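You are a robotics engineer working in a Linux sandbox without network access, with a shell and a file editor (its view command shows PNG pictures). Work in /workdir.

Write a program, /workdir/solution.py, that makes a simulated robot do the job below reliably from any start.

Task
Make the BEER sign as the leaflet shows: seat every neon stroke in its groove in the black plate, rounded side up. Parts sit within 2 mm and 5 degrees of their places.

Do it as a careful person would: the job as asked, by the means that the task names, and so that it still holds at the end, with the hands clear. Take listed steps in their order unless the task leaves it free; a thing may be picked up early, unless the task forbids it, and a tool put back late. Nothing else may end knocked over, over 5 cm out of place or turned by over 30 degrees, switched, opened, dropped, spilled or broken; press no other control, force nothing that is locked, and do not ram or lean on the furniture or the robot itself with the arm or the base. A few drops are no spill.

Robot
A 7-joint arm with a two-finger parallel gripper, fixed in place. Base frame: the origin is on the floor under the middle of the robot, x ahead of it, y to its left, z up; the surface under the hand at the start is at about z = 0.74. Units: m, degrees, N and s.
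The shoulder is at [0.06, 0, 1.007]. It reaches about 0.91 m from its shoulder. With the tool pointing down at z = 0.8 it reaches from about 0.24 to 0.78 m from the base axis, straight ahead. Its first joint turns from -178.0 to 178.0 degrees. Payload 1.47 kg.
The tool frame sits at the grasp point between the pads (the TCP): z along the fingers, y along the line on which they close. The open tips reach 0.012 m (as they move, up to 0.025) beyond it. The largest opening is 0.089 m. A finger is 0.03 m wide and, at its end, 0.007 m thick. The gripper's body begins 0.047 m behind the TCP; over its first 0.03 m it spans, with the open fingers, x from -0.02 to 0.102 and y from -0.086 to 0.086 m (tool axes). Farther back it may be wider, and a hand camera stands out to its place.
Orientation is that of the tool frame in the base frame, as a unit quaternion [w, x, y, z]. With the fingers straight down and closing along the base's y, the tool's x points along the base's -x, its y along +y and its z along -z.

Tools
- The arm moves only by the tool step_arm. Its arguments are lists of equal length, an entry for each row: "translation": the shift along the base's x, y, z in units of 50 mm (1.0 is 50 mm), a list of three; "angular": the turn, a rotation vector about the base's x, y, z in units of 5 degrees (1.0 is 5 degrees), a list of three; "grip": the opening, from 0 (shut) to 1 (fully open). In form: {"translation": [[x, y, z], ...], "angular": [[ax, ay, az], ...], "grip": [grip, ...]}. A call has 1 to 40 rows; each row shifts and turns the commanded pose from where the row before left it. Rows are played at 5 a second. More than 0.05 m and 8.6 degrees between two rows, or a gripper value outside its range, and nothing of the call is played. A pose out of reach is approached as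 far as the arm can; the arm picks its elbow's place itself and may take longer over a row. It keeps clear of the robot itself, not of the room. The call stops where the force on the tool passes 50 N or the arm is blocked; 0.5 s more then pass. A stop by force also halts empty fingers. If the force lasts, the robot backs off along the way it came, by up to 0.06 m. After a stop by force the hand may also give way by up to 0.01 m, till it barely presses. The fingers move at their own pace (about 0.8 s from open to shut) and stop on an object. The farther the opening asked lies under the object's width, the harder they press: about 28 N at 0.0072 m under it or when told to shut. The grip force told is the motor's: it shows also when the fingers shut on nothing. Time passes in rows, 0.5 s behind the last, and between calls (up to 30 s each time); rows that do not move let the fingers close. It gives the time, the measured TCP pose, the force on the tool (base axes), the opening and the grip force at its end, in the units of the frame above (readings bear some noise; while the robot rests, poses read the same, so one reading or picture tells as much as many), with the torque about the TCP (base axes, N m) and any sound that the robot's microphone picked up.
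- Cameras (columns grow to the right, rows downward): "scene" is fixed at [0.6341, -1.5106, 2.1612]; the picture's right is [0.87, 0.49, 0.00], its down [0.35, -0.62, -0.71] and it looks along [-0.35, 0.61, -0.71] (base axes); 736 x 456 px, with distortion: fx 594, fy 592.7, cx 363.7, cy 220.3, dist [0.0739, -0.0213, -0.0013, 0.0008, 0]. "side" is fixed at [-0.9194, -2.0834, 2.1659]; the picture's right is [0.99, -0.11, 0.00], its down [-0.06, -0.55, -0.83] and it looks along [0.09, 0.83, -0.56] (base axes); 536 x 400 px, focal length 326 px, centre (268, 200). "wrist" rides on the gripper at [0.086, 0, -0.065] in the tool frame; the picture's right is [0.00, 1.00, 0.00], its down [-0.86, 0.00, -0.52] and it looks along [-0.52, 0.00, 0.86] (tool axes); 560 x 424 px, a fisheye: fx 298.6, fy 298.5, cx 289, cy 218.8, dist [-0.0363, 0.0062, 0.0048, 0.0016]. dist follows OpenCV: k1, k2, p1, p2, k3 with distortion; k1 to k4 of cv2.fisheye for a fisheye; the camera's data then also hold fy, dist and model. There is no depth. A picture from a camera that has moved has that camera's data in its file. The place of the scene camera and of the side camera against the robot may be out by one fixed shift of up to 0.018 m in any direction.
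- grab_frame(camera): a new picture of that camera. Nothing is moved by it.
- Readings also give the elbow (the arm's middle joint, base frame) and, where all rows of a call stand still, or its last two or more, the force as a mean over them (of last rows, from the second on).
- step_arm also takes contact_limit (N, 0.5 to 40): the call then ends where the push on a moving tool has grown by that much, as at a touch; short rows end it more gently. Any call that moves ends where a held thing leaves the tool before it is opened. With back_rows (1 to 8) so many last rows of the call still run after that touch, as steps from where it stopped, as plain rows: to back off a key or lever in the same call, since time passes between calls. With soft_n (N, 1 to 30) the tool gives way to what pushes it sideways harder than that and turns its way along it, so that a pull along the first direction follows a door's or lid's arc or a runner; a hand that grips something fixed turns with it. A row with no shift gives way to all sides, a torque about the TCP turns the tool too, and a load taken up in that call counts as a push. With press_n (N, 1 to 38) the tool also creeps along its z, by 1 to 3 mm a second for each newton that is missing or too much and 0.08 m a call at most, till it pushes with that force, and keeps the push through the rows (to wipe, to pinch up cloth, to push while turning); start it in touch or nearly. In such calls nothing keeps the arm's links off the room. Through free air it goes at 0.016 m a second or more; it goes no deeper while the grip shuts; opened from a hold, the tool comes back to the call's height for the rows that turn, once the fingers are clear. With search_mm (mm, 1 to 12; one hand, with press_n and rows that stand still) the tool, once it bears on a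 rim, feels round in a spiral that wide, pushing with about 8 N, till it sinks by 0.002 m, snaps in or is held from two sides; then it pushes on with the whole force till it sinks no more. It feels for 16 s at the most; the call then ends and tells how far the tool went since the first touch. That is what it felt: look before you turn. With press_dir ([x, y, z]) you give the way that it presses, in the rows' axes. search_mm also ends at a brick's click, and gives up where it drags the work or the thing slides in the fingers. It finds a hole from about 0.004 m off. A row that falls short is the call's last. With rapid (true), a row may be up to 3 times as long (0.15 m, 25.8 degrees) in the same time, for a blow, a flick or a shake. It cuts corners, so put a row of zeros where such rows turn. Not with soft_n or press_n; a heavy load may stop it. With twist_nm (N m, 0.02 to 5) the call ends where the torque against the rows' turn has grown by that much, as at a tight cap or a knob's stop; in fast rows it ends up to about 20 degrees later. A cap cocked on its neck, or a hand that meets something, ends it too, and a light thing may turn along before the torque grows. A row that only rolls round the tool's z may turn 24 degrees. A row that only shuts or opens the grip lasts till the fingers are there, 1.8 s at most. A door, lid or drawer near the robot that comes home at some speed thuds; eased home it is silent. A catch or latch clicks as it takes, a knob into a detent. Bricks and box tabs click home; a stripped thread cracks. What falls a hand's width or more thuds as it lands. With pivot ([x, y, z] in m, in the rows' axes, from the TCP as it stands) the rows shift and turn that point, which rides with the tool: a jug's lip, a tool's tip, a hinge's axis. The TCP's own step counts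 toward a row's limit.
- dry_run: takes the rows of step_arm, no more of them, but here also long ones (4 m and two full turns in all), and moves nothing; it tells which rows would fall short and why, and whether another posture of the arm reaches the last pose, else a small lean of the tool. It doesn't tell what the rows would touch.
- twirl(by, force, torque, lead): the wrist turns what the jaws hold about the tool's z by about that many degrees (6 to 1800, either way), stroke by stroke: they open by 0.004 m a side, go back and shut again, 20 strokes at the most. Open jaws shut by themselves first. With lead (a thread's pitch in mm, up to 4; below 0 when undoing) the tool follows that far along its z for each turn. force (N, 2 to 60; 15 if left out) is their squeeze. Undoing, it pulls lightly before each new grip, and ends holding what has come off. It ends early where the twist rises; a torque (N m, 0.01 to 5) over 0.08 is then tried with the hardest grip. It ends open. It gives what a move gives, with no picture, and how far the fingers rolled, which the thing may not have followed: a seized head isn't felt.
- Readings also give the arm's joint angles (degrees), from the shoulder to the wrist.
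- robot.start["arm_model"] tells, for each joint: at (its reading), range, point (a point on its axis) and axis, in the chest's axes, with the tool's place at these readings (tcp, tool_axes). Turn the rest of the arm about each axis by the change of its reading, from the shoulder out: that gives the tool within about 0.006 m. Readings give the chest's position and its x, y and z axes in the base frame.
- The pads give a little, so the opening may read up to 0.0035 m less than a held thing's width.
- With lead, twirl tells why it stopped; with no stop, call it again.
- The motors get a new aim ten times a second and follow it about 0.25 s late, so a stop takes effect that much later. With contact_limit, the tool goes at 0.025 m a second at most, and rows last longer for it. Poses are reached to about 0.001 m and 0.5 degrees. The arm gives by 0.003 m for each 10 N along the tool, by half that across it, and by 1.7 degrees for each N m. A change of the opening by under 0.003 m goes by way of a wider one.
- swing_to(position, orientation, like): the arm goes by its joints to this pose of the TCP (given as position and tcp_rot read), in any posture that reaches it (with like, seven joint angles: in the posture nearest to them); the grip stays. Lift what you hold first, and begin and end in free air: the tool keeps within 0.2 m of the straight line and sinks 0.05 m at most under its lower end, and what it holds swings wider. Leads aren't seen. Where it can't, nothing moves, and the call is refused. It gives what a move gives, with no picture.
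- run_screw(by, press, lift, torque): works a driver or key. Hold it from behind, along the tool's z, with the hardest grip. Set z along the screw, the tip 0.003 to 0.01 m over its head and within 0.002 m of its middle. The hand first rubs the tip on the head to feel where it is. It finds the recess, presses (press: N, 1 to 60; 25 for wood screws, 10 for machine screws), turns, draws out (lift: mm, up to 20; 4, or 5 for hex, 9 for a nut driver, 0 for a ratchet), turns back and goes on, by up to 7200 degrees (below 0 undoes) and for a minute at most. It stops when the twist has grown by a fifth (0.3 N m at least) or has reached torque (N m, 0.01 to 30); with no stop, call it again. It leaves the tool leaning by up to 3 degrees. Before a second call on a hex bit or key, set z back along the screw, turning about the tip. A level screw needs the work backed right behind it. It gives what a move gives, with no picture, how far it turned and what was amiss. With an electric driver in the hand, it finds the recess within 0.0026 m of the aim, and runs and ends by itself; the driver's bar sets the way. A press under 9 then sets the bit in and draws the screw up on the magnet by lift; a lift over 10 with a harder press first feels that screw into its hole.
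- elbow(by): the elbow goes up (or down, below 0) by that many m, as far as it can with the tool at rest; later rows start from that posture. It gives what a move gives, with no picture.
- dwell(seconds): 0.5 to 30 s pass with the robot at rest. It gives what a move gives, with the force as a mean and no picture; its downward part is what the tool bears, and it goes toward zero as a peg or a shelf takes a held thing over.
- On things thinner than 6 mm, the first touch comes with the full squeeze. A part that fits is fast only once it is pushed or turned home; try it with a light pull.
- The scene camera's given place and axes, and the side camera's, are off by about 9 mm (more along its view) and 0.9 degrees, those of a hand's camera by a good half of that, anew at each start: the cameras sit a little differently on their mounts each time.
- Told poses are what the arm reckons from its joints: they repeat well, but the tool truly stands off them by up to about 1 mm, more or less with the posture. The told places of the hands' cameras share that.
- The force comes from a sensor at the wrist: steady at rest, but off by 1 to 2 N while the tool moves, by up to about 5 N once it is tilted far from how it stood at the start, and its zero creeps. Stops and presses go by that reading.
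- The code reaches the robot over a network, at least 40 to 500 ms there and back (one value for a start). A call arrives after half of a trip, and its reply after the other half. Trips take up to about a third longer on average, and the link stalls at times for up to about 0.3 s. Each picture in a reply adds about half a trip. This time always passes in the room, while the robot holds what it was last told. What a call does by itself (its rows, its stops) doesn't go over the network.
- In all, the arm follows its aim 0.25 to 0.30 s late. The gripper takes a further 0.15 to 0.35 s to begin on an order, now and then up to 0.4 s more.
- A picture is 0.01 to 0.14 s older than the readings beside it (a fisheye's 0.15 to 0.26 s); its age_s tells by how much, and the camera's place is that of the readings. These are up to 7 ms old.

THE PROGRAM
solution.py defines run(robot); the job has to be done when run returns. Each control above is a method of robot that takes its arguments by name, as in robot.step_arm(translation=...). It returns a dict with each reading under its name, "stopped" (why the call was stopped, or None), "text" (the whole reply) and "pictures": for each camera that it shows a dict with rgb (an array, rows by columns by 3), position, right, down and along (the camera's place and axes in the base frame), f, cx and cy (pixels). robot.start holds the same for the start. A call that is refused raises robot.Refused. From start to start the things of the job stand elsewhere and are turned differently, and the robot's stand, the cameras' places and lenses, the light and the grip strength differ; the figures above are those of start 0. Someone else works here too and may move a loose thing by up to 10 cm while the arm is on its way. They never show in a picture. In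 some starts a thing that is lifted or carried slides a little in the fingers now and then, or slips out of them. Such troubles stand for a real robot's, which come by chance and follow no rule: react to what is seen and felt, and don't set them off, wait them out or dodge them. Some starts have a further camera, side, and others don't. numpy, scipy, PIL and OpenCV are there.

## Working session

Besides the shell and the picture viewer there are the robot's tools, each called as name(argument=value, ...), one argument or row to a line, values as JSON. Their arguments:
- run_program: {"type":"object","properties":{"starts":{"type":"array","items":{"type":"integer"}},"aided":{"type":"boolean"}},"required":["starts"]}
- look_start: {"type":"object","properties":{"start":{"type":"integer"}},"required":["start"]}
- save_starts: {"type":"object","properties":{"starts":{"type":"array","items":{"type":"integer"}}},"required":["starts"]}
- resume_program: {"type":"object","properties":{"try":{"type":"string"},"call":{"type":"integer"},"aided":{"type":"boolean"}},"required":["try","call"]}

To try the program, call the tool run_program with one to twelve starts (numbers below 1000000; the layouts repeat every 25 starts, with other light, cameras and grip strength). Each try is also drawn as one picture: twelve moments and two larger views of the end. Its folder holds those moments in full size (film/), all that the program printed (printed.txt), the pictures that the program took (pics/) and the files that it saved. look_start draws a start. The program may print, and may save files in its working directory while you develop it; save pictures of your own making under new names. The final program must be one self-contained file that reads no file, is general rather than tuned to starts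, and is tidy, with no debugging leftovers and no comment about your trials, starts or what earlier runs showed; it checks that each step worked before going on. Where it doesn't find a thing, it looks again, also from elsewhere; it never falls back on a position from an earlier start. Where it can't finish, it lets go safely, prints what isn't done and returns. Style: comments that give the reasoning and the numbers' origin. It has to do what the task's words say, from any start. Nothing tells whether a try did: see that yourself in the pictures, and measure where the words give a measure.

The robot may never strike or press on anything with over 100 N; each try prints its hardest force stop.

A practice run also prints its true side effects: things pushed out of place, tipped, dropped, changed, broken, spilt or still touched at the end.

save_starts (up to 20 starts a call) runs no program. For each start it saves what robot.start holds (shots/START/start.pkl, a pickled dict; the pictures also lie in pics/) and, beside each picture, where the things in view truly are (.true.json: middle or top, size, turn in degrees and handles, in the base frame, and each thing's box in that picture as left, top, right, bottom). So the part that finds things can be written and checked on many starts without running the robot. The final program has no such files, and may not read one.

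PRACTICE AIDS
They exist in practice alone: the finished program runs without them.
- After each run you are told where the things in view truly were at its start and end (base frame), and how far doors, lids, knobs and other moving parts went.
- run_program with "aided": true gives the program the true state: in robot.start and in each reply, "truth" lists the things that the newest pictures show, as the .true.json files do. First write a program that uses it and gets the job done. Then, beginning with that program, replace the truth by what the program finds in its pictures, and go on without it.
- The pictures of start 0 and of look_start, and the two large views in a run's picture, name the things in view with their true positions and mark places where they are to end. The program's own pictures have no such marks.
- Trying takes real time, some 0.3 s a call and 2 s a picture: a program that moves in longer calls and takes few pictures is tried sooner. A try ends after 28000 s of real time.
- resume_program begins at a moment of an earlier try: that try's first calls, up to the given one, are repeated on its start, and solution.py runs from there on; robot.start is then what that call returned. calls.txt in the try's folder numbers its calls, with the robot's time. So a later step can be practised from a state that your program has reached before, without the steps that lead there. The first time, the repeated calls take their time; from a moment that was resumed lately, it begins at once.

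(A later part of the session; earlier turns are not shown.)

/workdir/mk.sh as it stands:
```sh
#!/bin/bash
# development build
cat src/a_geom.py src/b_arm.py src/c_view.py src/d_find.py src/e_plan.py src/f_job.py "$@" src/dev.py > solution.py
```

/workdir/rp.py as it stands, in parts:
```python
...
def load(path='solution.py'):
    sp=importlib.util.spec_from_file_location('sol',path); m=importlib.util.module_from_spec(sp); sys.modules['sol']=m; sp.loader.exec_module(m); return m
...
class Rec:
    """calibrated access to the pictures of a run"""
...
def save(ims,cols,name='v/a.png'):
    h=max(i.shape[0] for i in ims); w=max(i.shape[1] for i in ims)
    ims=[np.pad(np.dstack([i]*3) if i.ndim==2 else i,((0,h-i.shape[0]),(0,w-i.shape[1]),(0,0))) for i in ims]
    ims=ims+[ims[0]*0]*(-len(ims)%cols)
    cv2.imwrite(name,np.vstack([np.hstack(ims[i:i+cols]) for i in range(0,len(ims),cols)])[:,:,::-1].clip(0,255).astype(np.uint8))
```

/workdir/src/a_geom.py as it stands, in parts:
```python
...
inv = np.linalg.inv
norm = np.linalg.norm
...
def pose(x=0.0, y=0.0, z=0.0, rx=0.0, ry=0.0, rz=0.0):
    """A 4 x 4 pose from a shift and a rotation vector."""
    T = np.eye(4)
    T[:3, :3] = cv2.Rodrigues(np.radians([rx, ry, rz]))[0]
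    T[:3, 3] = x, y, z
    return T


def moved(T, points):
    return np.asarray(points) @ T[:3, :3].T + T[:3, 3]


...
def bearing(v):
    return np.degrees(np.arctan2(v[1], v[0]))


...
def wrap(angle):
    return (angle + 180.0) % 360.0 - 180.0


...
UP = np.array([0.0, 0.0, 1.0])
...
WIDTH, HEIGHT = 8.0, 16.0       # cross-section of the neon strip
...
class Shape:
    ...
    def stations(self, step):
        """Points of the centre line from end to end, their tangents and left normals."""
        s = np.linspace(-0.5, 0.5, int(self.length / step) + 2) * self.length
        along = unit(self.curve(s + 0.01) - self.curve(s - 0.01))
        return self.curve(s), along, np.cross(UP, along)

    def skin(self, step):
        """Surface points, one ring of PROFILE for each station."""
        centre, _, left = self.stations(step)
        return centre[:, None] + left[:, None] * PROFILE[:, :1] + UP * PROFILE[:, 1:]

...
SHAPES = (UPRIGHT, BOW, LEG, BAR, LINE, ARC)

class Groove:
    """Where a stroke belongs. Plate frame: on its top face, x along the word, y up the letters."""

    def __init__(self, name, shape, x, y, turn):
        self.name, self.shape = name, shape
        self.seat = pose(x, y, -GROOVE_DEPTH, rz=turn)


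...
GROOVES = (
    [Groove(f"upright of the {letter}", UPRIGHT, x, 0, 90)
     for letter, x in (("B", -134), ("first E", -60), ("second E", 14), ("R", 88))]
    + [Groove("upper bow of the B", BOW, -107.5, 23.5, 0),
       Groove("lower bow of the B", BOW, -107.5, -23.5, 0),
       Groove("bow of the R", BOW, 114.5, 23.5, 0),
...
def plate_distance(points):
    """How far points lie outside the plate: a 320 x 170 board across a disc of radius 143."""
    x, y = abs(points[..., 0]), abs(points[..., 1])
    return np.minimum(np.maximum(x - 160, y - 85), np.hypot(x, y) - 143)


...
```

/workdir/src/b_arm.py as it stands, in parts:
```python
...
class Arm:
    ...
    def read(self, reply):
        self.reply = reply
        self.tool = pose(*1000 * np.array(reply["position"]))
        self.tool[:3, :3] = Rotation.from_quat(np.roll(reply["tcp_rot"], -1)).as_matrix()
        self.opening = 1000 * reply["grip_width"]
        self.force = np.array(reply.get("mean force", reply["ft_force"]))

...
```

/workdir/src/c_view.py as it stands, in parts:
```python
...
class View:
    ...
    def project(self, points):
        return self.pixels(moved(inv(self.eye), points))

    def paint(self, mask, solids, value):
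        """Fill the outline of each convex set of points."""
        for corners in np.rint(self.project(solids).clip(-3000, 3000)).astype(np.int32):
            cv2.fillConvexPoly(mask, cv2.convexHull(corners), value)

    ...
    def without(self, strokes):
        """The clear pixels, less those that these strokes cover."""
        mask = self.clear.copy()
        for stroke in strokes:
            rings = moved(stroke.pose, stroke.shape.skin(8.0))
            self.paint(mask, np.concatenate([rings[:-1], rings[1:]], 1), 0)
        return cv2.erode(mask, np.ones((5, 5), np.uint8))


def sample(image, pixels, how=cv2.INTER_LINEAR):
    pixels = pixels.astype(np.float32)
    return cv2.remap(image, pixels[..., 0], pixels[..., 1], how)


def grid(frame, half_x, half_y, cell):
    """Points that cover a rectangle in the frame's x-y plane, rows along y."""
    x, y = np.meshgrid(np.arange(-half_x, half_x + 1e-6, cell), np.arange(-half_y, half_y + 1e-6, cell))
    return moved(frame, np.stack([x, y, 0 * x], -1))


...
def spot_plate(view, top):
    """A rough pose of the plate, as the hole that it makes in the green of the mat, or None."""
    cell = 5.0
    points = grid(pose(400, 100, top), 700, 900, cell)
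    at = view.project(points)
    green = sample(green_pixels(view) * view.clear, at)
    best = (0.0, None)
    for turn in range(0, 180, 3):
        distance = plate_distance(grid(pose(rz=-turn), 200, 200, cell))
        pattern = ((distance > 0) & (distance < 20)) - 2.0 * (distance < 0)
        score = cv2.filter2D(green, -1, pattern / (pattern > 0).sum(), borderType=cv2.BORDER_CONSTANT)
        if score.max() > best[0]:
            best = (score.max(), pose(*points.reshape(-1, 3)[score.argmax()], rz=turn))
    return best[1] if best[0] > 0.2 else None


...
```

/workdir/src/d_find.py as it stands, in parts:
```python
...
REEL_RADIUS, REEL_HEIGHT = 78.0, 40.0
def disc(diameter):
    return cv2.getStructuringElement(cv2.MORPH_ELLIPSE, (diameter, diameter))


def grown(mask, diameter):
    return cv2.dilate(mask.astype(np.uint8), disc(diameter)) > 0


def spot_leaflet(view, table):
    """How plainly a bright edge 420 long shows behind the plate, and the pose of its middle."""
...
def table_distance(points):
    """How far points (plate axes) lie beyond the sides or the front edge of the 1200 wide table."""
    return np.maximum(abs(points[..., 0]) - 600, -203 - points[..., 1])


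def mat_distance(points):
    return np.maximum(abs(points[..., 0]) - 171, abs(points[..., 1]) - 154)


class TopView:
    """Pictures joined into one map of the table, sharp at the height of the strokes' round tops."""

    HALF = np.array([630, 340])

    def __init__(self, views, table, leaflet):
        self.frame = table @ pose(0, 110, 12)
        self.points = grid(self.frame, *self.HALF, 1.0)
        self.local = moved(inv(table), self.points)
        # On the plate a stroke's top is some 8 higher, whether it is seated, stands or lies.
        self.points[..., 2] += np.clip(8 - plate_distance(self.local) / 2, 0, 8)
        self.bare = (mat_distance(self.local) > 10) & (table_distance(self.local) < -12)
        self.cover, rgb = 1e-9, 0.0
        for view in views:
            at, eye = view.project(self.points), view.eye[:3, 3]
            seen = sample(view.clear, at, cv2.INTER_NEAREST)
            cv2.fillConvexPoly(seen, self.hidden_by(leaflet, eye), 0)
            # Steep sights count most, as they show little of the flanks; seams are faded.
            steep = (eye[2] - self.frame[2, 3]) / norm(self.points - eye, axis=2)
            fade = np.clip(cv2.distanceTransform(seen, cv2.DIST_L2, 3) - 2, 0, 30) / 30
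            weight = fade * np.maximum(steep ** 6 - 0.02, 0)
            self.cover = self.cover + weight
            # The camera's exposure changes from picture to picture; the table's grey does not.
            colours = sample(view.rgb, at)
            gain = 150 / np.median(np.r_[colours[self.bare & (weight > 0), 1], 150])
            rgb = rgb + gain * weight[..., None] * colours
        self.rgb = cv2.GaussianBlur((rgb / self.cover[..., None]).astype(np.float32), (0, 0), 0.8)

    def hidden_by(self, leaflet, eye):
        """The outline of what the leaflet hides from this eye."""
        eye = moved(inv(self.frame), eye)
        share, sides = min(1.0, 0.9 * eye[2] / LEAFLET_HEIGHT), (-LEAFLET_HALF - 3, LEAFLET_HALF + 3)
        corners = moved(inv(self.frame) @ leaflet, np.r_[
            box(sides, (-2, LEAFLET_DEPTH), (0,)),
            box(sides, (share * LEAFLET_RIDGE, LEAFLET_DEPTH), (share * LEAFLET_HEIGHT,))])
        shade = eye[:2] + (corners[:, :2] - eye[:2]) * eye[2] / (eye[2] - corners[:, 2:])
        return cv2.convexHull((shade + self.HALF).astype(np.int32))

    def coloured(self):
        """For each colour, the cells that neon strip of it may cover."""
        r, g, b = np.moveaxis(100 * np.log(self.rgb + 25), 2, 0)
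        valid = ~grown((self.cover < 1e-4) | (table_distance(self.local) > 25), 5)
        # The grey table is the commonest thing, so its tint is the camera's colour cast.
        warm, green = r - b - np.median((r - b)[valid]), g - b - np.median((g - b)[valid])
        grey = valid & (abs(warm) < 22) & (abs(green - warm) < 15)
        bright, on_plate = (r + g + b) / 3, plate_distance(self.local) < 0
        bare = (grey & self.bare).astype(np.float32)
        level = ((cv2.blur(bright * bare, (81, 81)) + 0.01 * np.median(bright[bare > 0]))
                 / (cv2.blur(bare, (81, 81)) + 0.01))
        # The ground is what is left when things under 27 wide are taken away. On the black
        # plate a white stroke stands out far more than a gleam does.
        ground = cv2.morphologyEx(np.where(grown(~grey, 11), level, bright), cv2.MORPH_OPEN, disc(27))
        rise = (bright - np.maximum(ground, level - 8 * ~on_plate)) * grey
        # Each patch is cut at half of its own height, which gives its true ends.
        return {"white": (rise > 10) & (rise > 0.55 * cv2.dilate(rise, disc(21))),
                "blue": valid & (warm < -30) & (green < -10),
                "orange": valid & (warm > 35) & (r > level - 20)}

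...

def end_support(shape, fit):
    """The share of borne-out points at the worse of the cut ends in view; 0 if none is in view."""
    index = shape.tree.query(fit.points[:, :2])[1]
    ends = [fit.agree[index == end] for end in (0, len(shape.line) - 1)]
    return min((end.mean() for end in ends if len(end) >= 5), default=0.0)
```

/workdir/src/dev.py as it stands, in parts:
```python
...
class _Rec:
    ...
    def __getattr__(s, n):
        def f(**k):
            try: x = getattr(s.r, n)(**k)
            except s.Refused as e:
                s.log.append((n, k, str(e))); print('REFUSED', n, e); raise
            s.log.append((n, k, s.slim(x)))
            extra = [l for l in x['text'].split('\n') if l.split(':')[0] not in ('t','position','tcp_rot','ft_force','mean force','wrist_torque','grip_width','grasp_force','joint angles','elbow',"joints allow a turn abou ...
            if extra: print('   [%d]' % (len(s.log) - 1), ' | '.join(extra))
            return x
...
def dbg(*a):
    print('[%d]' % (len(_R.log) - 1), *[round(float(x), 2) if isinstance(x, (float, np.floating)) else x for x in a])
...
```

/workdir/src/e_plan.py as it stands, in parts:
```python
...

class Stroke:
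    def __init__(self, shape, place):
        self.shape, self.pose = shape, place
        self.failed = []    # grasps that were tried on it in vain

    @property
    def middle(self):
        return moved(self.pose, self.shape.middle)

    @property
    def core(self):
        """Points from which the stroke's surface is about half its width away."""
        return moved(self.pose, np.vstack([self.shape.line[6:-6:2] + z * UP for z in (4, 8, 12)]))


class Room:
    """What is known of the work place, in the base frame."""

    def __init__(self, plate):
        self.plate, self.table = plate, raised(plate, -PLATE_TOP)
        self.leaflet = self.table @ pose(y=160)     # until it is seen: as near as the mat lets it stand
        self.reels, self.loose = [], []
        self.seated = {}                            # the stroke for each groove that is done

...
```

```bash
cd /workdir && cp -r src src_v1 && cat > ed.py <<'E'
def sub(f,a,b):
    f='src/'+f; s=open(f).read(); assert s.count(a)==1,(f,a,s.count(a)); open(f,'w').write(s.replace(a,b))
def between(f,a,b,new):
    """replace from the start of a up to (not including) b; b None = to the end"""
    f='src/'+f; s=open(f).read(); assert s.count(a)==1,(f,a,s.count(a)); i=s.index(a); j=len(s) if b is None else s.index(b,i)
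    open(f,'w').write(s[:i]+new+s[j:])
E
python3 - <<'E'
import pickle,glob,numpy as np
print({(tuple(np.round(pickle.load(open(f,'rb'))['chest position'],3))) for f in glob.glob('/workdir/shots/*/start.pkl')})
from ed import *
sub('c_view.py','pattern = ((distance > 0) & (distance < 20)) - 2.0 * (distance < 0)','pattern = ((distance > 0) & (distance < 20)) - 2.0 * (distance < -8)')
sub('a_geom.py','''class Groove:''','''# A straight stroke on its side, in a level frame on the ground under its middle: round side to -y.
LYING = pose(0, HEIGHT / 2, WIDTH / 2, rx=90)


class Stroke:
    """One stroke and its pose."""

    def __init__(self, shape, place):
        self.shape, self.pose = shape, place
        self.leaning = False    # against something, so that its roll is not as the pose tells

    @property
    def lying(self):
        return self.pose[2, 2] < 0.5

    @property
    def middle(self):
        return moved(self.pose, self.shape.middle + HEIGHT / 2 * UP)

    @property
    def core(self):
        """Points from which the stroke's surface is about half its width away."""
        return moved(self.pose, np.vstack([self.shape.line[6:-6:2] + z * UP for z in (4, 8, 12)]))

    @property
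    def bottom(self):
        return self.core[:, 2].min() - WIDTH / 2

    def pieces(self):
        """The stroke as a row of convex sets of points."""
        rings = moved(self.pose, self.shape.skin(8.0))
        return np.concatenate([rings[:-1], rings[1:]], 1)


class Groove:''')
between('e_plan.py','class Stroke:','class Room:','')
sub('c_view.py','''            rings = moved(stroke.pose, stroke.shape.skin(8.0))
            self.paint(mask, np.concatenate([rings[:-1], rings[1:]], 1), 0)
''','''            self.paint(mask, stroke.pieces(), 0)
''')
between('d_find.py','class TopView:','    def hidden_by','''class TopView:
    """Pictures joined into one map of the table, sharp at the height of the strokes' round tops."""

    HALF = np.array([630, 340])

    def __init__(self, views, room):
        self.table, self.frame = room.table, room.table @ pose(0, 110, 12)
        self.points = grid(self.frame, *self.HALF, 1.0)
        self.local = moved(inv(room.table), self.points)
        self.off_plate = plate_distance(moved(inv(room.plate), self.points))
        self.bare = (np.minimum(mat_distance(self.local), self.off_plate) > 10) & (table_distance(self.local) < -12)
        # On the plate a stroke's top is some 8 higher, whether it is seated, stands or lies.
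        self.points[..., 2] += np.clip(8 - self.off_plate / 2, 0, 8)
        cover, rgb = np.full(self.bare.shape, 1e-9), np.zeros(self.points.shape)
        for view in views:
            at, eye = view.project(self.points), view.eye[:3, 3]
            seen = sample(view.clear, at, cv2.INTER_NEAREST)
            cv2.fillConvexPoly(seen, self.hidden_by(room.leaflet, eye), 0)
            # Steep sights count most, as they show little of the flanks; seams are faded.
            steep = (eye[2] - self.frame[2, 3]) / norm(self.points - eye, axis=2)
            fade = np.clip(cv2.distanceTransform(seen, cv2.DIST_L2, 3) - 2, 0, 30) / 30
            weight = fade * np.maximum(steep ** 6 - 0.02, 0)
            # Exposure and colour cast change from picture to picture; the table's grey does not.
            colours = sample(view.rgb, at)
            gain = 150 / np.median(np.r_[colours[self.bare & (weight > 0)], [[150] * 3]], axis=0)
            cover += weight
            rgb += gain * weight[..., None] * colours
        self.rgb = cv2.GaussianBlur((rgb / cover[..., None]).astype(np.float32), (0, 0), 0.8)
        self.valid = ~grown((cover < 1e-4) | (table_distance(self.local) > 25), 5)
        self.reels = self.find_reels()
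        for reel in self.reels:
            self.valid &= norm(self.points - reel, axis=2) > REEL_RADIUS + 15
        self.masks = self.coloured()

''')
between('d_find.py','    def coloured(self):','def end_support','''    def find_reels(self):
        """The middles of the reels of spare strip at the back, found by their dark hubs, 45 across."""
        bright = 100 * np.log(self.rgb.max(2) + 25)
        dark = cv2.morphologyEx(bright, cv2.MORPH_BLACKHAT, np.ones((71, 71), np.uint8)) > 35
        dark &= self.valid & (self.local[..., 1] > 240) & (table_distance(self.local) < 0)
        hubs = cv2.connectedComponentsWithStats(cv2.erode(dark.astype(np.uint8), disc(27)))[3][1:]
        # A hub stands higher than the map's plane, so it shows some 20 too far back.
        return [moved(self.frame, [*(hub - self.HALF - [0, 20]), 0]) for hub in hubs]

    def coloured(self):
        """For each colour, the cells that neon strip of it seems to cover."""
        r, g, b = np.moveaxis(100 * np.log(self.rgb + 25), 2, 0)
        bright, grey = (r + g + b) / 3, self.valid & (abs(r - b) < 22) & (abs(g - r) < 15)
        bare = (grey & self.bare).astype(np.float32)
        table = (cv2.blur(bright * bare, (81, 81)) + float(np.log(150 + 25))) / (cv2.blur(bare, (81, 81)) + 0.01)
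        # The ground is what is left when things under 27 wide are taken away.
        ground = cv2.morphologyEx(np.where(grown(~grey, 11), table, bright), cv2.MORPH_OPEN, disc(27))
        rises = {"white": (bright - np.maximum(ground, table - 8 * (self.off_plate > 0))) * grey}
        r, g, b = np.moveaxis(self.rgb, 2, 0)
        for colour, signal in (("blue", (b - g) / 1.5), ("orange", (r - b) / 4)):
            rises[colour] = cv2.morphologyEx(signal.clip(0), cv2.MORPH_TOPHAT, disc(27)) * self.valid
        # Strokes rise by 20 to 40. Each is cut at half of its own height, which gives its true ends.
        return {colour: (rise > 10) & (rise > 0.5 * cv2.dilate(rise, disc(21))) for colour, rise in rises.items()}

    def covered(self, strokes):
        """The cells over these strokes."""
        mask = np.zeros(self.valid.shape, np.uint8)
        for stroke in strokes:
            for piece in moved(inv(self.frame), stroke.pieces())[..., :2] + self.HALF:
                cv2.fillConvexPoly(mask, cv2.convexHull(np.rint(piece).astype(np.int32)), 1)
        return mask > 0

    def shows(self, stroke):
        """Whether a stroke is where it is thought to be."""
        return grown(self.masks[stroke.shape.colour], 5)[self.covered([stroke])].mean() > 0.8

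    def new_strokes(self, shapes, known):
        """Strokes of these shapes, set on the table, for what the known ones leave unexplained; best first."""
        taken, found = grown(self.covered(known), 3), []
        for colour, mask in self.masks.items():
            kinds = [(shape, lying) for shape in SHAPES if shape in shapes and shape.colour == colour
                     for lying in {False, shape.straight}]
            fresh = cv2.morphologyEx((mask & ~taken).astype(np.uint8), cv2.MORPH_OPEN, disc(3))
            # Parts up to 12 apart may be one stroke that lies across another.
            _, labels, stats, _ = cv2.connectedComponentsWithStats(cv2.dilate(fresh, disc(15)))
            for label, (x, y, width, height, _) in enumerate(stats[1:], 1):
                window = np.s_[max(y - 30, 0):y + height + 30, max(x - 30, 0):x + width + 30]
                corner = pose(*([window[1].start, window[0].start] - self.HALF), -12)
                while kinds:
                    own = (labels[window] == label) & (fresh[window] > 0) & ~taken[window]
                    if own.sum() < 100:
                        break
                    worth = np.where(own, 1, np.where(taken[window], 0.25, -1)).astype(np.float32)
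                    _, share, stroke = max((lay_over(worth, *kind) for kind in kinds), key=lambda f: f[0])
                    if share < 0.4:
                        break
                    stroke.pose = self.frame @ corner @ stroke.pose
                    found.append((share, stroke))
                    taken |= grown(self.covered([stroke]), 3)
        dbg('found', [(s.shape.name + '~' * int(s.lying), round(float(q), 2)) for q, s in found if q < 0.75 or s.lying or len(found) < 6])
        return [stroke for _, stroke in sorted(found, key=lambda f: -f[0])]


def lay_over(worth, shape, lying):
    """The stroke that covers the greatest sum of a map's cells, as (that sum, its mean, the stroke)."""
    centre, _, left = shape.stations(3.0)
    side = (HEIGHT if lying else WIDTH) / 2 - 0.5
    outline = np.r_[centre + side * left, (centre - side * left)[::-1]] - shape.middle
    best = (-np.inf, 0.0, None)
    for turn in np.arange(0, 180 if shape.straight else 360, min(4.0, 300 / shape.length)):
        corners = moved(pose(rz=turn), outline)[:, :2]
        half = np.ceil(abs(corners).max(0)).astype(int)
        pattern = np.zeros(2 * half[::-1] + 1, np.float32)
        cv2.fillPoly(pattern, [np.rint(16 * (corners + half)).astype(np.int32)], 1.0, shift=4)
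        # Beyond the map each cell counts -1.
        mean = cv2.filter2D(worth + 1, -1, pattern / pattern.sum(), borderType=cv2.BORDER_CONSTANT) - 1
        # A patch wider than the stroke gives a flat peak; the blur finds its middle.
        _, peak, _, at = cv2.minMaxLoc(0.8 * mean + 0.2 * cv2.GaussianBlur(mean, (0, 0), 1.5))
        total = peak * shape.length * (2 * side + 1)
        if total > best[0]:
            place = pose(*at, rz=turn) @ (LYING if lying else pose(*-shape.middle))
            best = (total, peak, Stroke(shape, place))
    return best


''')
E
./mk.sh
cat > t14.py <<'E'
from rp import *
import time
S=load(); globals().update({k:v for k,v in vars(S).items() if not k.startswith('__')})
for d in sys.argv[1:]:
    R=Rec(S,d); room=Room(R.plate)
    sc,room.leaflet=spot_leaflet(R.view(R.ids[7]),room.table)
    views=[R.view(i) for i in R.ids[8:18]]
    t=time.time(); top=TopView(views,room); t1=time.time()
    st=top.new_strokes(SHAPES,[]); t2=time.time()
    wanted=[g.shape for g in GROOVES]; got=[]
    for s in st:
        if s.shape in wanted: wanted.remove(s.shape); got.append(s)
    err=[]
    for tr in R.r.all[0][2].get('truth',[]):
        c=1000*np.array(tr['centre']); s=min((s for s in got if s.shape.name in tr['name']),key=lambda s:norm(s.middle-c),default=None)
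        if s and s.shape.straight: err.append((norm((s.middle-c)[:2]),abs(wrap(2*(bearing(s.pose[:3,0])-tr['yaw'])))/2))
    print(d,'leaf %.0f'%sc,'t %.1f %.1f'%(t1-t,t2-t1),len(st),'missing',[w.name for w in wanted],'reels',len(top.reels),'err',np.max(err,0) if err else '',all(top.shows(s) for s in got))
    im=top.rgb.copy(); im[top.masks['white']]=(255,0,255); im[top.masks['blue']]=(0,0,255); im[top.masks['orange']]=(255,0,0)
    save([im[::-1]],1)
E
python3 t14.py 009_start0 009_start4 009_start6 009_start7 010_start1 010_start2 010_start3
```

```text
{(np.float64(0.0), np.float64(-0.0), np.float64(1.007))}
[44] found [('upright~', 1.0), ('upright~', 1.0), ('upright~', 1.0), ('upright~', 1.0), ('upright~', 1.0), ('upright~', 0.61), ('upright~', 0.46), ('upright', 0.75), ('upright', 0.63), ('bar', 0.66), ('bar', 0.69), ('upright', 0.73), ('upright', 0.73), ('bow', 0.66), ('bow', 0.71)]
009_start0 leaf 38 t 2.4 35.1 25 missing [] reels 2 err [946.65  88.03] True
[44] found [('upright~', 1.0), ('upright~', 1.0), ('upright~', 1.0), ('upright~', 1.0), ('upright~', 1.0), ('upright~', 0.5), ('upright~', 0.44), ('upright~', 0.43), ('bar', 0.65), ('bar', 0.68), ('upright', 0.66), ('bar', 0.72), ('bar', 0.71), ('bar', 0.73), ('bar', 0.68), ('upright', 0.64), ('bow', 0.67), ('bow', 0.66), ('upright', 0.74)]
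009_start4 leaf 35 t 2.3 32.6 26 missing [] reels 3 err [915.83  86.81] True
[44] found [('upright~', 1.0), ('upright~', 1.0), ('upright~', 1.0), ('upright~', 1.0), ('upright~', 0.96), ('upright~', 0.75), ('upright~', 0.41), ('bar', 0.68), ('bar', 0.69), ('bar', 0.73), ('bar', 0.71), ('upright', 0.73), ('bow', 0.73), ('bar', 0.74), ('bar~', 0.54), ('upright', 0.71), ('upright', 0.69), ('leg', 0.73), ('bow', 0.7), ('bow', 0.7), ('bar', 0.75)]
009_start6 leaf 37 t 2.1 35.4 26 missing [] reels 3 err [1117.19   85.92] True
[44] found [('upright~', 1.0), ('upright~', 1.0), ('upright~', 1.0), ('upright~', 1.0), ('upright~', 1.0), ('upright~', 0.6), ('upright~', 0.4), ('leg', 0.71), ('upright', 0.7), ('leg~', 0.75), ('upright', 0.67), ('bar', 0.71), ('upright', 0.75), ('bar', 0.65), ('bar', 0.61), ('bar', 0.68), ('bow', 0.71), ('bow', 0.72)]
009_start7 leaf 38 t 2.7 36.0 26 missing [] reels 3 err [955.17  80.81] True
[44] found [('upright~', 1.0), ('upright~', 1.0), ('upright~', 1.0), ('upright~', 1.0), ('upright~', 0.92), ('upright~', 0.59), ('upright~', 0.41), ('upright', 0.65), ('upright', 0.57), ('bar', 0.58), ('bar', 0.7), ('upright', 0.64), ('bar', 0.67), ('bar', 0.73), ('leg', 0.66), ('bow', 0.69), ('bow', 0.66), ('upright', 0.7), ('bar', 0.71), ('bow', 0.73)]
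010_start1 leaf 39 t 2.4 36.7 25 missing [] reels 3 err [1050.35   81.18] True
[44] found [('upright~', 1.0), ('upright~', 1.0), ('upright~', 1.0), ('upright~', 1.0), ('upright~', 0.91), ('upright~', 0.52), ('bar', 0.73), ('bar', 0.68), ('bow', 0.74), ('bar', 0.61), ('bar', 0.54), ('upright', 0.65), ('bar', 0.66), ('bar', 0.69), ('upright', 0.68), ('leg', 0.72)]
010_start2 leaf 35 t 2.2 32.0 25 missing [] reels 3 err [989.74  87.84] True
[44] found [('upright~', 1.0), ('upright~', 1.0), ('upright~', 1.0), ('upright~', 1.0), ('upright~', 1.0), ('upright~', 0.41), ('bar', 0.64), ('bar', 0.73), ('bar', 0.69), ('bow', 0.67), ('upright', 0.72), ('leg', 0.58), ('bar', 0.67), ('leg', 0.69), ('upright', 0.71), ('bow', 0.69), ('bow', 0.65), ('bar', 0.62), ('upright', 0.69)]
010_start3 leaf 31 t 2.5 30.9 25 missing [] reels 3 err [922.22  82.94] True
```

View /workdir/v/a.png

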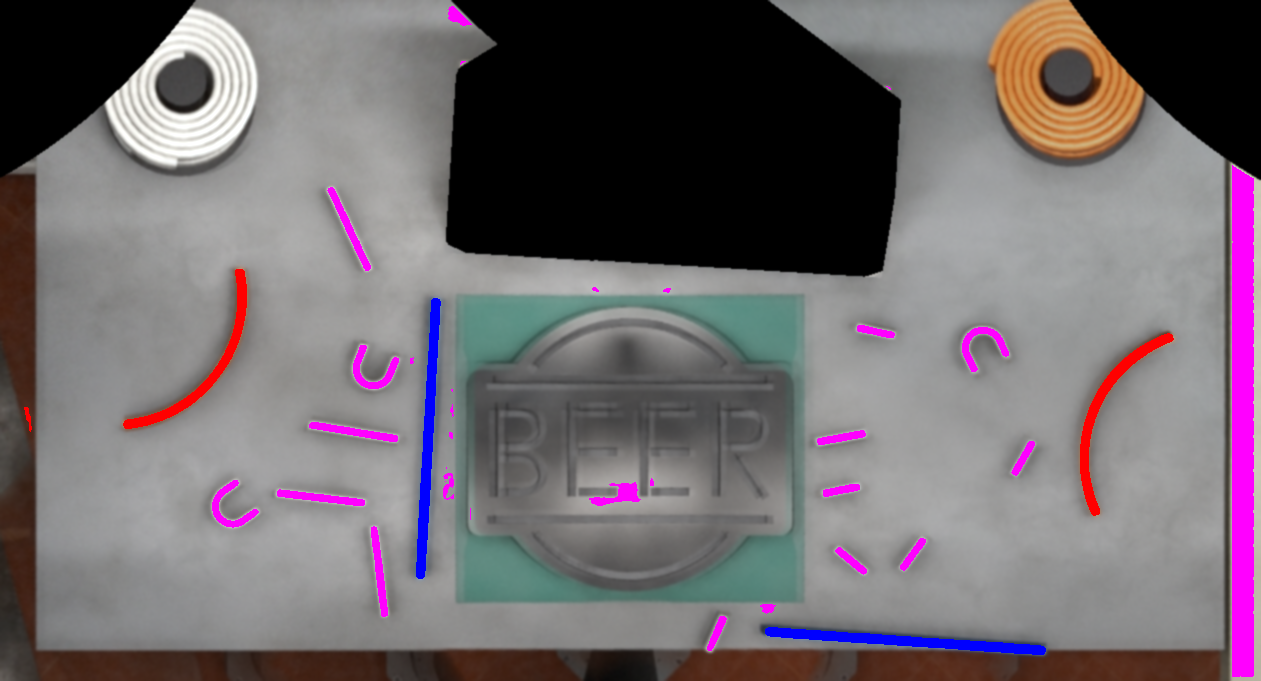

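```bash
cd /workdir && python3 - <<'E'
from ed import *
sub('d_find.py','''        self.valid = ~grown((cover < 1e-4) | (table_distance(self.local) > 25), 5)
''','''        # A stroke may jut out over the front edge.
        self.valid = ~grown((cover < 1e-4) | (table_distance(self.local + [0, 25, 0]) > 0), 5)
''')
sub('d_find.py','''    side = (HEIGHT if lying else WIDTH) / 2 - 0.5
''','''    side = (HEIGHT if lying else WIDTH) / 2 - 1.5      # its dim edges do not show in the map
''')
sub('d_find.py','if q < 0.75 or','if q < 0.85 or')
E
./mk.sh; sed -i "s/'reels',len(top.reels)/'reels',[moved(inv(room.table),r)[:2].round().tolist() for r in top.reels]/" t14.py; python3 t14.py 009_start0 009_start4 009_start6 009_start7 010_start1 010_start2 010_start3
```

```text
[44] found [('bar', 0.84)]
009_start0 leaf 38 t 2.7 16.8 18 missing [] reels [[-446.0, 344.0], [440.0, 357.0]] err [1.45 6.03] True
[44] found [('bar', 0.85), ('bar', 0.8), ('bar', 0.83), ('line~', 0.48)]
009_start4 leaf 35 t 2.4 15.3 18 missing [] reels [[-447.0, 349.0], [439.0, 356.0], [-405.0, 429.0]] err [2.31 1.81] True
[44] found [('bar~', 0.69), ('line~', 0.48)]
009_start6 leaf 37 t 2.4 14.9 19 missing [] reels [[-448.0, 350.0], [440.0, 355.0], [-404.0, 429.0]] err [2.42 2.92] True
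[44] found [('leg~', 0.9), ('line~', 0.42)]
009_start7 leaf 38 t 2.2 15.8 19 missing [] reels [[-449.0, 348.0], [439.0, 358.0], [-407.0, 429.0]] err [255.74  66.81] True
[44] found [('upright', 0.84), ('bar', 0.79)]
010_start1 leaf 39 t 2.3 18.1 18 missing [] reels [[-444.0, 348.0], [438.0, 351.0], [-403.0, 429.0]] err [1.77 3.18] True
[44] found [('bar', 0.82), ('bar', 0.84), ('line~', 0.43), ('line~', 0.49)]
010_start2 leaf 35 t 2.6 21.2 19 missing [] reels [[-445.0, 346.0], [438.0, 352.0], [-406.0, 429.0]] err [160.88  82.16] True
[44] found [('bar', 0.85), ('bar~', 0.4)]
010_start3 leaf 31 t 1.9 18.4 19 missing [] reels [[-445.0, 346.0], [438.0, 353.0], [-407.0, 428.0]] err [1.42 2.06] True
```

```bash
cd /workdir && python3 - <<'E'
from ed import *
sub('d_find.py','cv2.erode(dark.astype(np.uint8), disc(27)))[3][1:]','cv2.erode(dark.astype(np.uint8), disc(27), borderValue=0))[3][1:]')
between('d_find.py','    def new_strokes','def end_support','''    def new_strokes(self, shapes, known):
        """Strokes of these shapes, stood on the table, for what the known ones leave unexplained; best first."""
        taken, found = grown(self.covered(known), 3), []
        for colour in {shape.colour for shape in shapes}:
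            kinds = [shape for shape in SHAPES if shape in shapes and shape.colour == colour]
            fresh = cv2.morphologyEx((self.masks[colour] & ~taken).astype(np.uint8), cv2.MORPH_OPEN, disc(3))
            # A patch's middle counts a little more, which centres a stroke in a wide one.
            gain = 1 + 0.02 * cv2.distanceTransform(fresh, cv2.DIST_L2, 3)
            # Patches up to 14 apart may be one stroke that lies across another.
            _, labels, stats, _ = cv2.connectedComponentsWithStats(cv2.dilate(fresh, disc(15)))
            for label, (x, y, width, height, _) in enumerate(stats[1:], 1):
                window = np.s_[max(y - 12, 0):y + height + 12, max(x - 12, 0):x + width + 12]
                corner = self.frame @ pose(*([window[1].start, window[0].start] - self.HALF), -12)
                own = (labels[window] == label) & (fresh[window] > 0)
                while (own := own & ~taken[window]).sum() > 100:
                    worth = np.where(own, gain[window], np.where(taken[window], 0.25, -1))
                    _, share, stroke = max((lay_over(worth, shape) for shape in kinds), key=lambda f: f[0])
                    if share < 0.45:
                        break
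                    stroke.pose = corner @ stroke.pose
                    found.append((share, stroke))
                    taken |= grown(self.covered([stroke]), 7)
        dbg('found', [(s.shape.name, round(float(q), 2)) for q, s in found if q < 0.88 or len(found) < 6])
        return [stroke for _, stroke in sorted(found, key=lambda f: -f[0])]


def lay_over(worth, shape):
    """The stroke that covers the greatest sum of a map's cells, as (that sum, their mean, the stroke)."""
    centre, _, left = shape.stations(3.0)
    outline = np.r_[centre + 2.3 * left, (centre - 2.3 * left)[::-1]] - shape.middle     # less its dim edges
    best = (-np.inf, None)
    for turn in np.arange(0, 180 if shape.straight else 360, min(4.0, 300 / shape.length)):
        corners = moved(pose(rz=turn), outline)[:, :2]
        half = np.ceil(abs(corners).max(0)).astype(int)
        pattern = np.zeros(2 * half[::-1] + 1, np.float32)
        cv2.fillPoly(pattern, [np.rint(16 * (corners + half)).astype(np.int32)], 1.0, shift=4)
        # Beyond the map each cell counts -1.
        mean = cv2.filter2D(np.float32(worth + 1), -1, pattern / pattern.sum(), borderType=cv2.BORDER_CONSTANT) - 1
        _, peak, _, at = cv2.minMaxLoc(mean)
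        if peak > best[0]:
            best = (peak, Stroke(shape, pose(*at, rz=turn) @ pose(*-shape.middle)))
    return best[0] * shape.length, *best


''')
E
./mk.sh; python3 t14.py 009_start0 009_start4 009_start6 010_start1 010_start3 010_start2 009_start7 | sed 's/reels.*\]\]//'
```

```text
[44] found []
009_start0 leaf 38 t 2.0 6.1 18 missing []  err [1.45 2.03] True
[44] found []
009_start4 leaf 35 t 1.9 5.8 18 missing []  err [2.31 2.81] True
[44] found []
009_start6 leaf 37 t 2.4 6.6 19 missing []  err [2.42 3.92] True
[44] found []
010_start1 leaf 39 t 1.8 5.6 18 missing []  err [1.97 3.18] True
[44] found [('leg', 0.82), ('leg', 0.47)]
010_start3 leaf 31 t 2.0 9.6 20 missing []  err [1.72 4.06] True
[44] found [('bar', 0.5)]
010_start2 leaf 35 t 2.6 10.8 20 missing []  err [160.88  82.16] True
[44] found [('upright', 0.83)]
009_start7 leaf 38 t 2.4 7.1 19 missing []  err [2.1  1.19] True
```

```bash
cd /workdir && python3 t14.py 010_start2 >/dev/null; cp v/a.png v/b.png; python3 t14.py 009_start6 >/dev/null; python3 -c "
import cv2,numpy as np
cv2.imwrite('v/a.png',np.vstack([cv2.imread(f)[180:,330:1130] for f in ('v/b.png','v/a.png')]))"
```

```text
(no output)
```

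View /workdir/v/a.png

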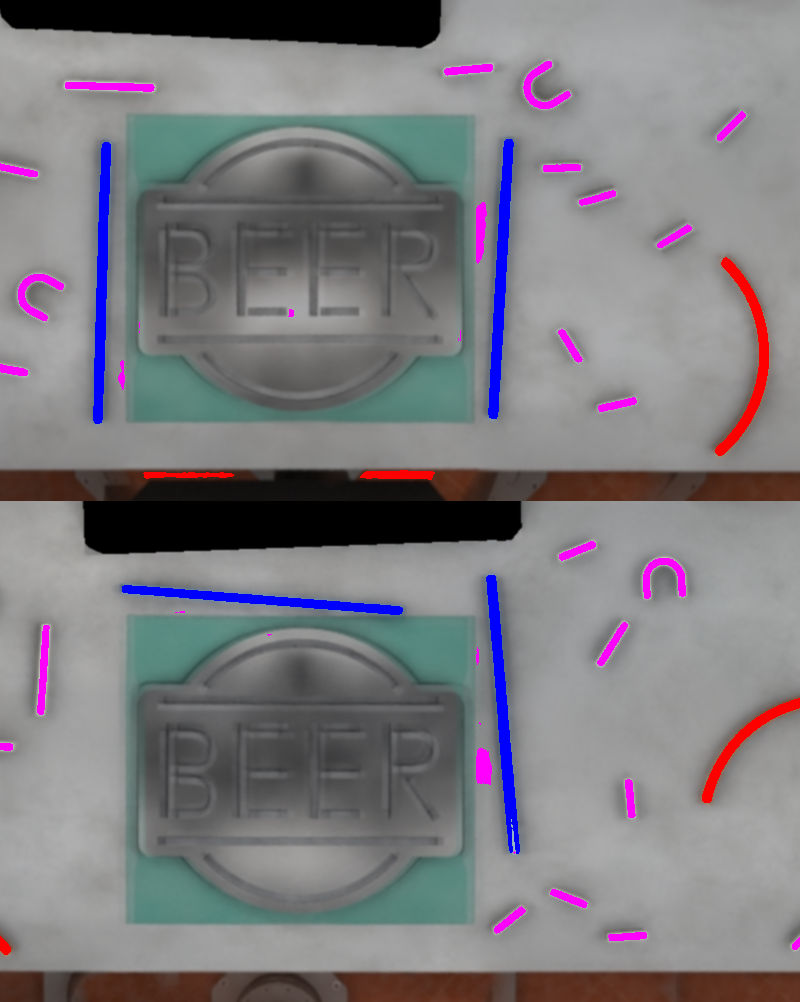

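```bash
cd /workdir && python3 - <<'E'
from ed import *
between('d_find.py','    def coloured(self):','    def covered','''    def contrasts(self):
        """For each colour, how far each cell stands out in it. Strokes reach 20 to 40."""
        r, g, b = np.moveaxis(100 * np.log(self.rgb + 25), 2, 0)
        bright, grey = (r + g + b) / 3, self.valid & (abs(r - b) < 22) & (abs(g - r) < 15)
        table = np.median(bright[self.bare & grey])
        for shadow in (25, 3):      # the table's own brightness, without what is darker by so much
            lit = np.float32(grey & self.bare & (bright > table - shadow))
            table = (cv2.blur(bright * lit, (81, 81)) + 0.01 * table) / (cv2.blur(lit, (81, 81)) + 0.01)
        # The ground is what is left when things under 27 wide are taken away.
        ground = cv2.morphologyEx(np.where(grown(~grey, 11), table, bright), cv2.MORPH_OPEN, disc(27))
        rises = {"white": (bright - np.maximum(ground, table - 12 * (self.off_plate > 0))) * grey}
        r, g, b = np.moveaxis(self.rgb, 2, 0)
        for colour, signal in (("blue", np.minimum(b - r, 5 * (b - g))), ("orange", r - b)):
            rises[colour] = cv2.morphologyEx(signal.clip(0) / 3.5, cv2.MORPH_TOPHAT, disc(27)) * self.valid
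        return rises

''')
sub('d_find.py','''        self.masks = self.coloured()
''','''        self.rises = self.contrasts()
        # Each patch is cut at half of its own height, which gives its true ends.
        self.masks = {colour: (rise > 10) & (rise > 0.5 * cv2.dilate(rise, disc(21)))
                      for colour, rise in self.rises.items()}
''')
sub('d_find.py','''                    found.append((share, stroke))
                    taken |= grown(self.covered([stroke]), 7)
''','''                    cells = self.covered([stroke])
                    found.append((share * min(np.median(self.rises[colour][cells]), 99), stroke))
                    taken |= grown(cells, 7)
''')
sub('d_find.py','''round(float(q), 2)) for q, s in found if q < 0.88 or len(found) < 6])''','''round(float(q))) for q, s in found if q < 22 or len(found) < 6])''')
E
./mk.sh; python3 t14.py 009_start0 009_start4 009_start6 010_start1 010_start3 010_start2 009_start7 | sed 's/reels.*\]\]//'
```

```text
[44] found []
009_start0 leaf 38 t 2.7 8.6 18 missing []  err [1.45 2.03] True
[44] found []
009_start4 leaf 35 t 2.6 8.6 18 missing []  err [1.92 2.81] True
[44] found [('bar', 8), ('line', 22)]
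009_start6 leaf 37 t 2.5 8.8 19 missing []  err [2.42 3.92] True
[44] found []
010_start1 leaf 39 t 2.5 9.0 18 missing []  err [1.97 3.18] True
[44] found [('bar', 7)]
010_start3 leaf 31 t 2.5 9.6 19 missing []  err [1.72 4.06] True
[44] found [('arc', 21), ('bar', 20), ('leg', 12)]
010_start2 leaf 35 t 2.5 10.6 19 missing []  err [1.52 2.16] True
[44] found [('upright', 10)]
009_start7 leaf 38 t 1.9 7.1 19 missing []  err [2.49 1.19] True
```

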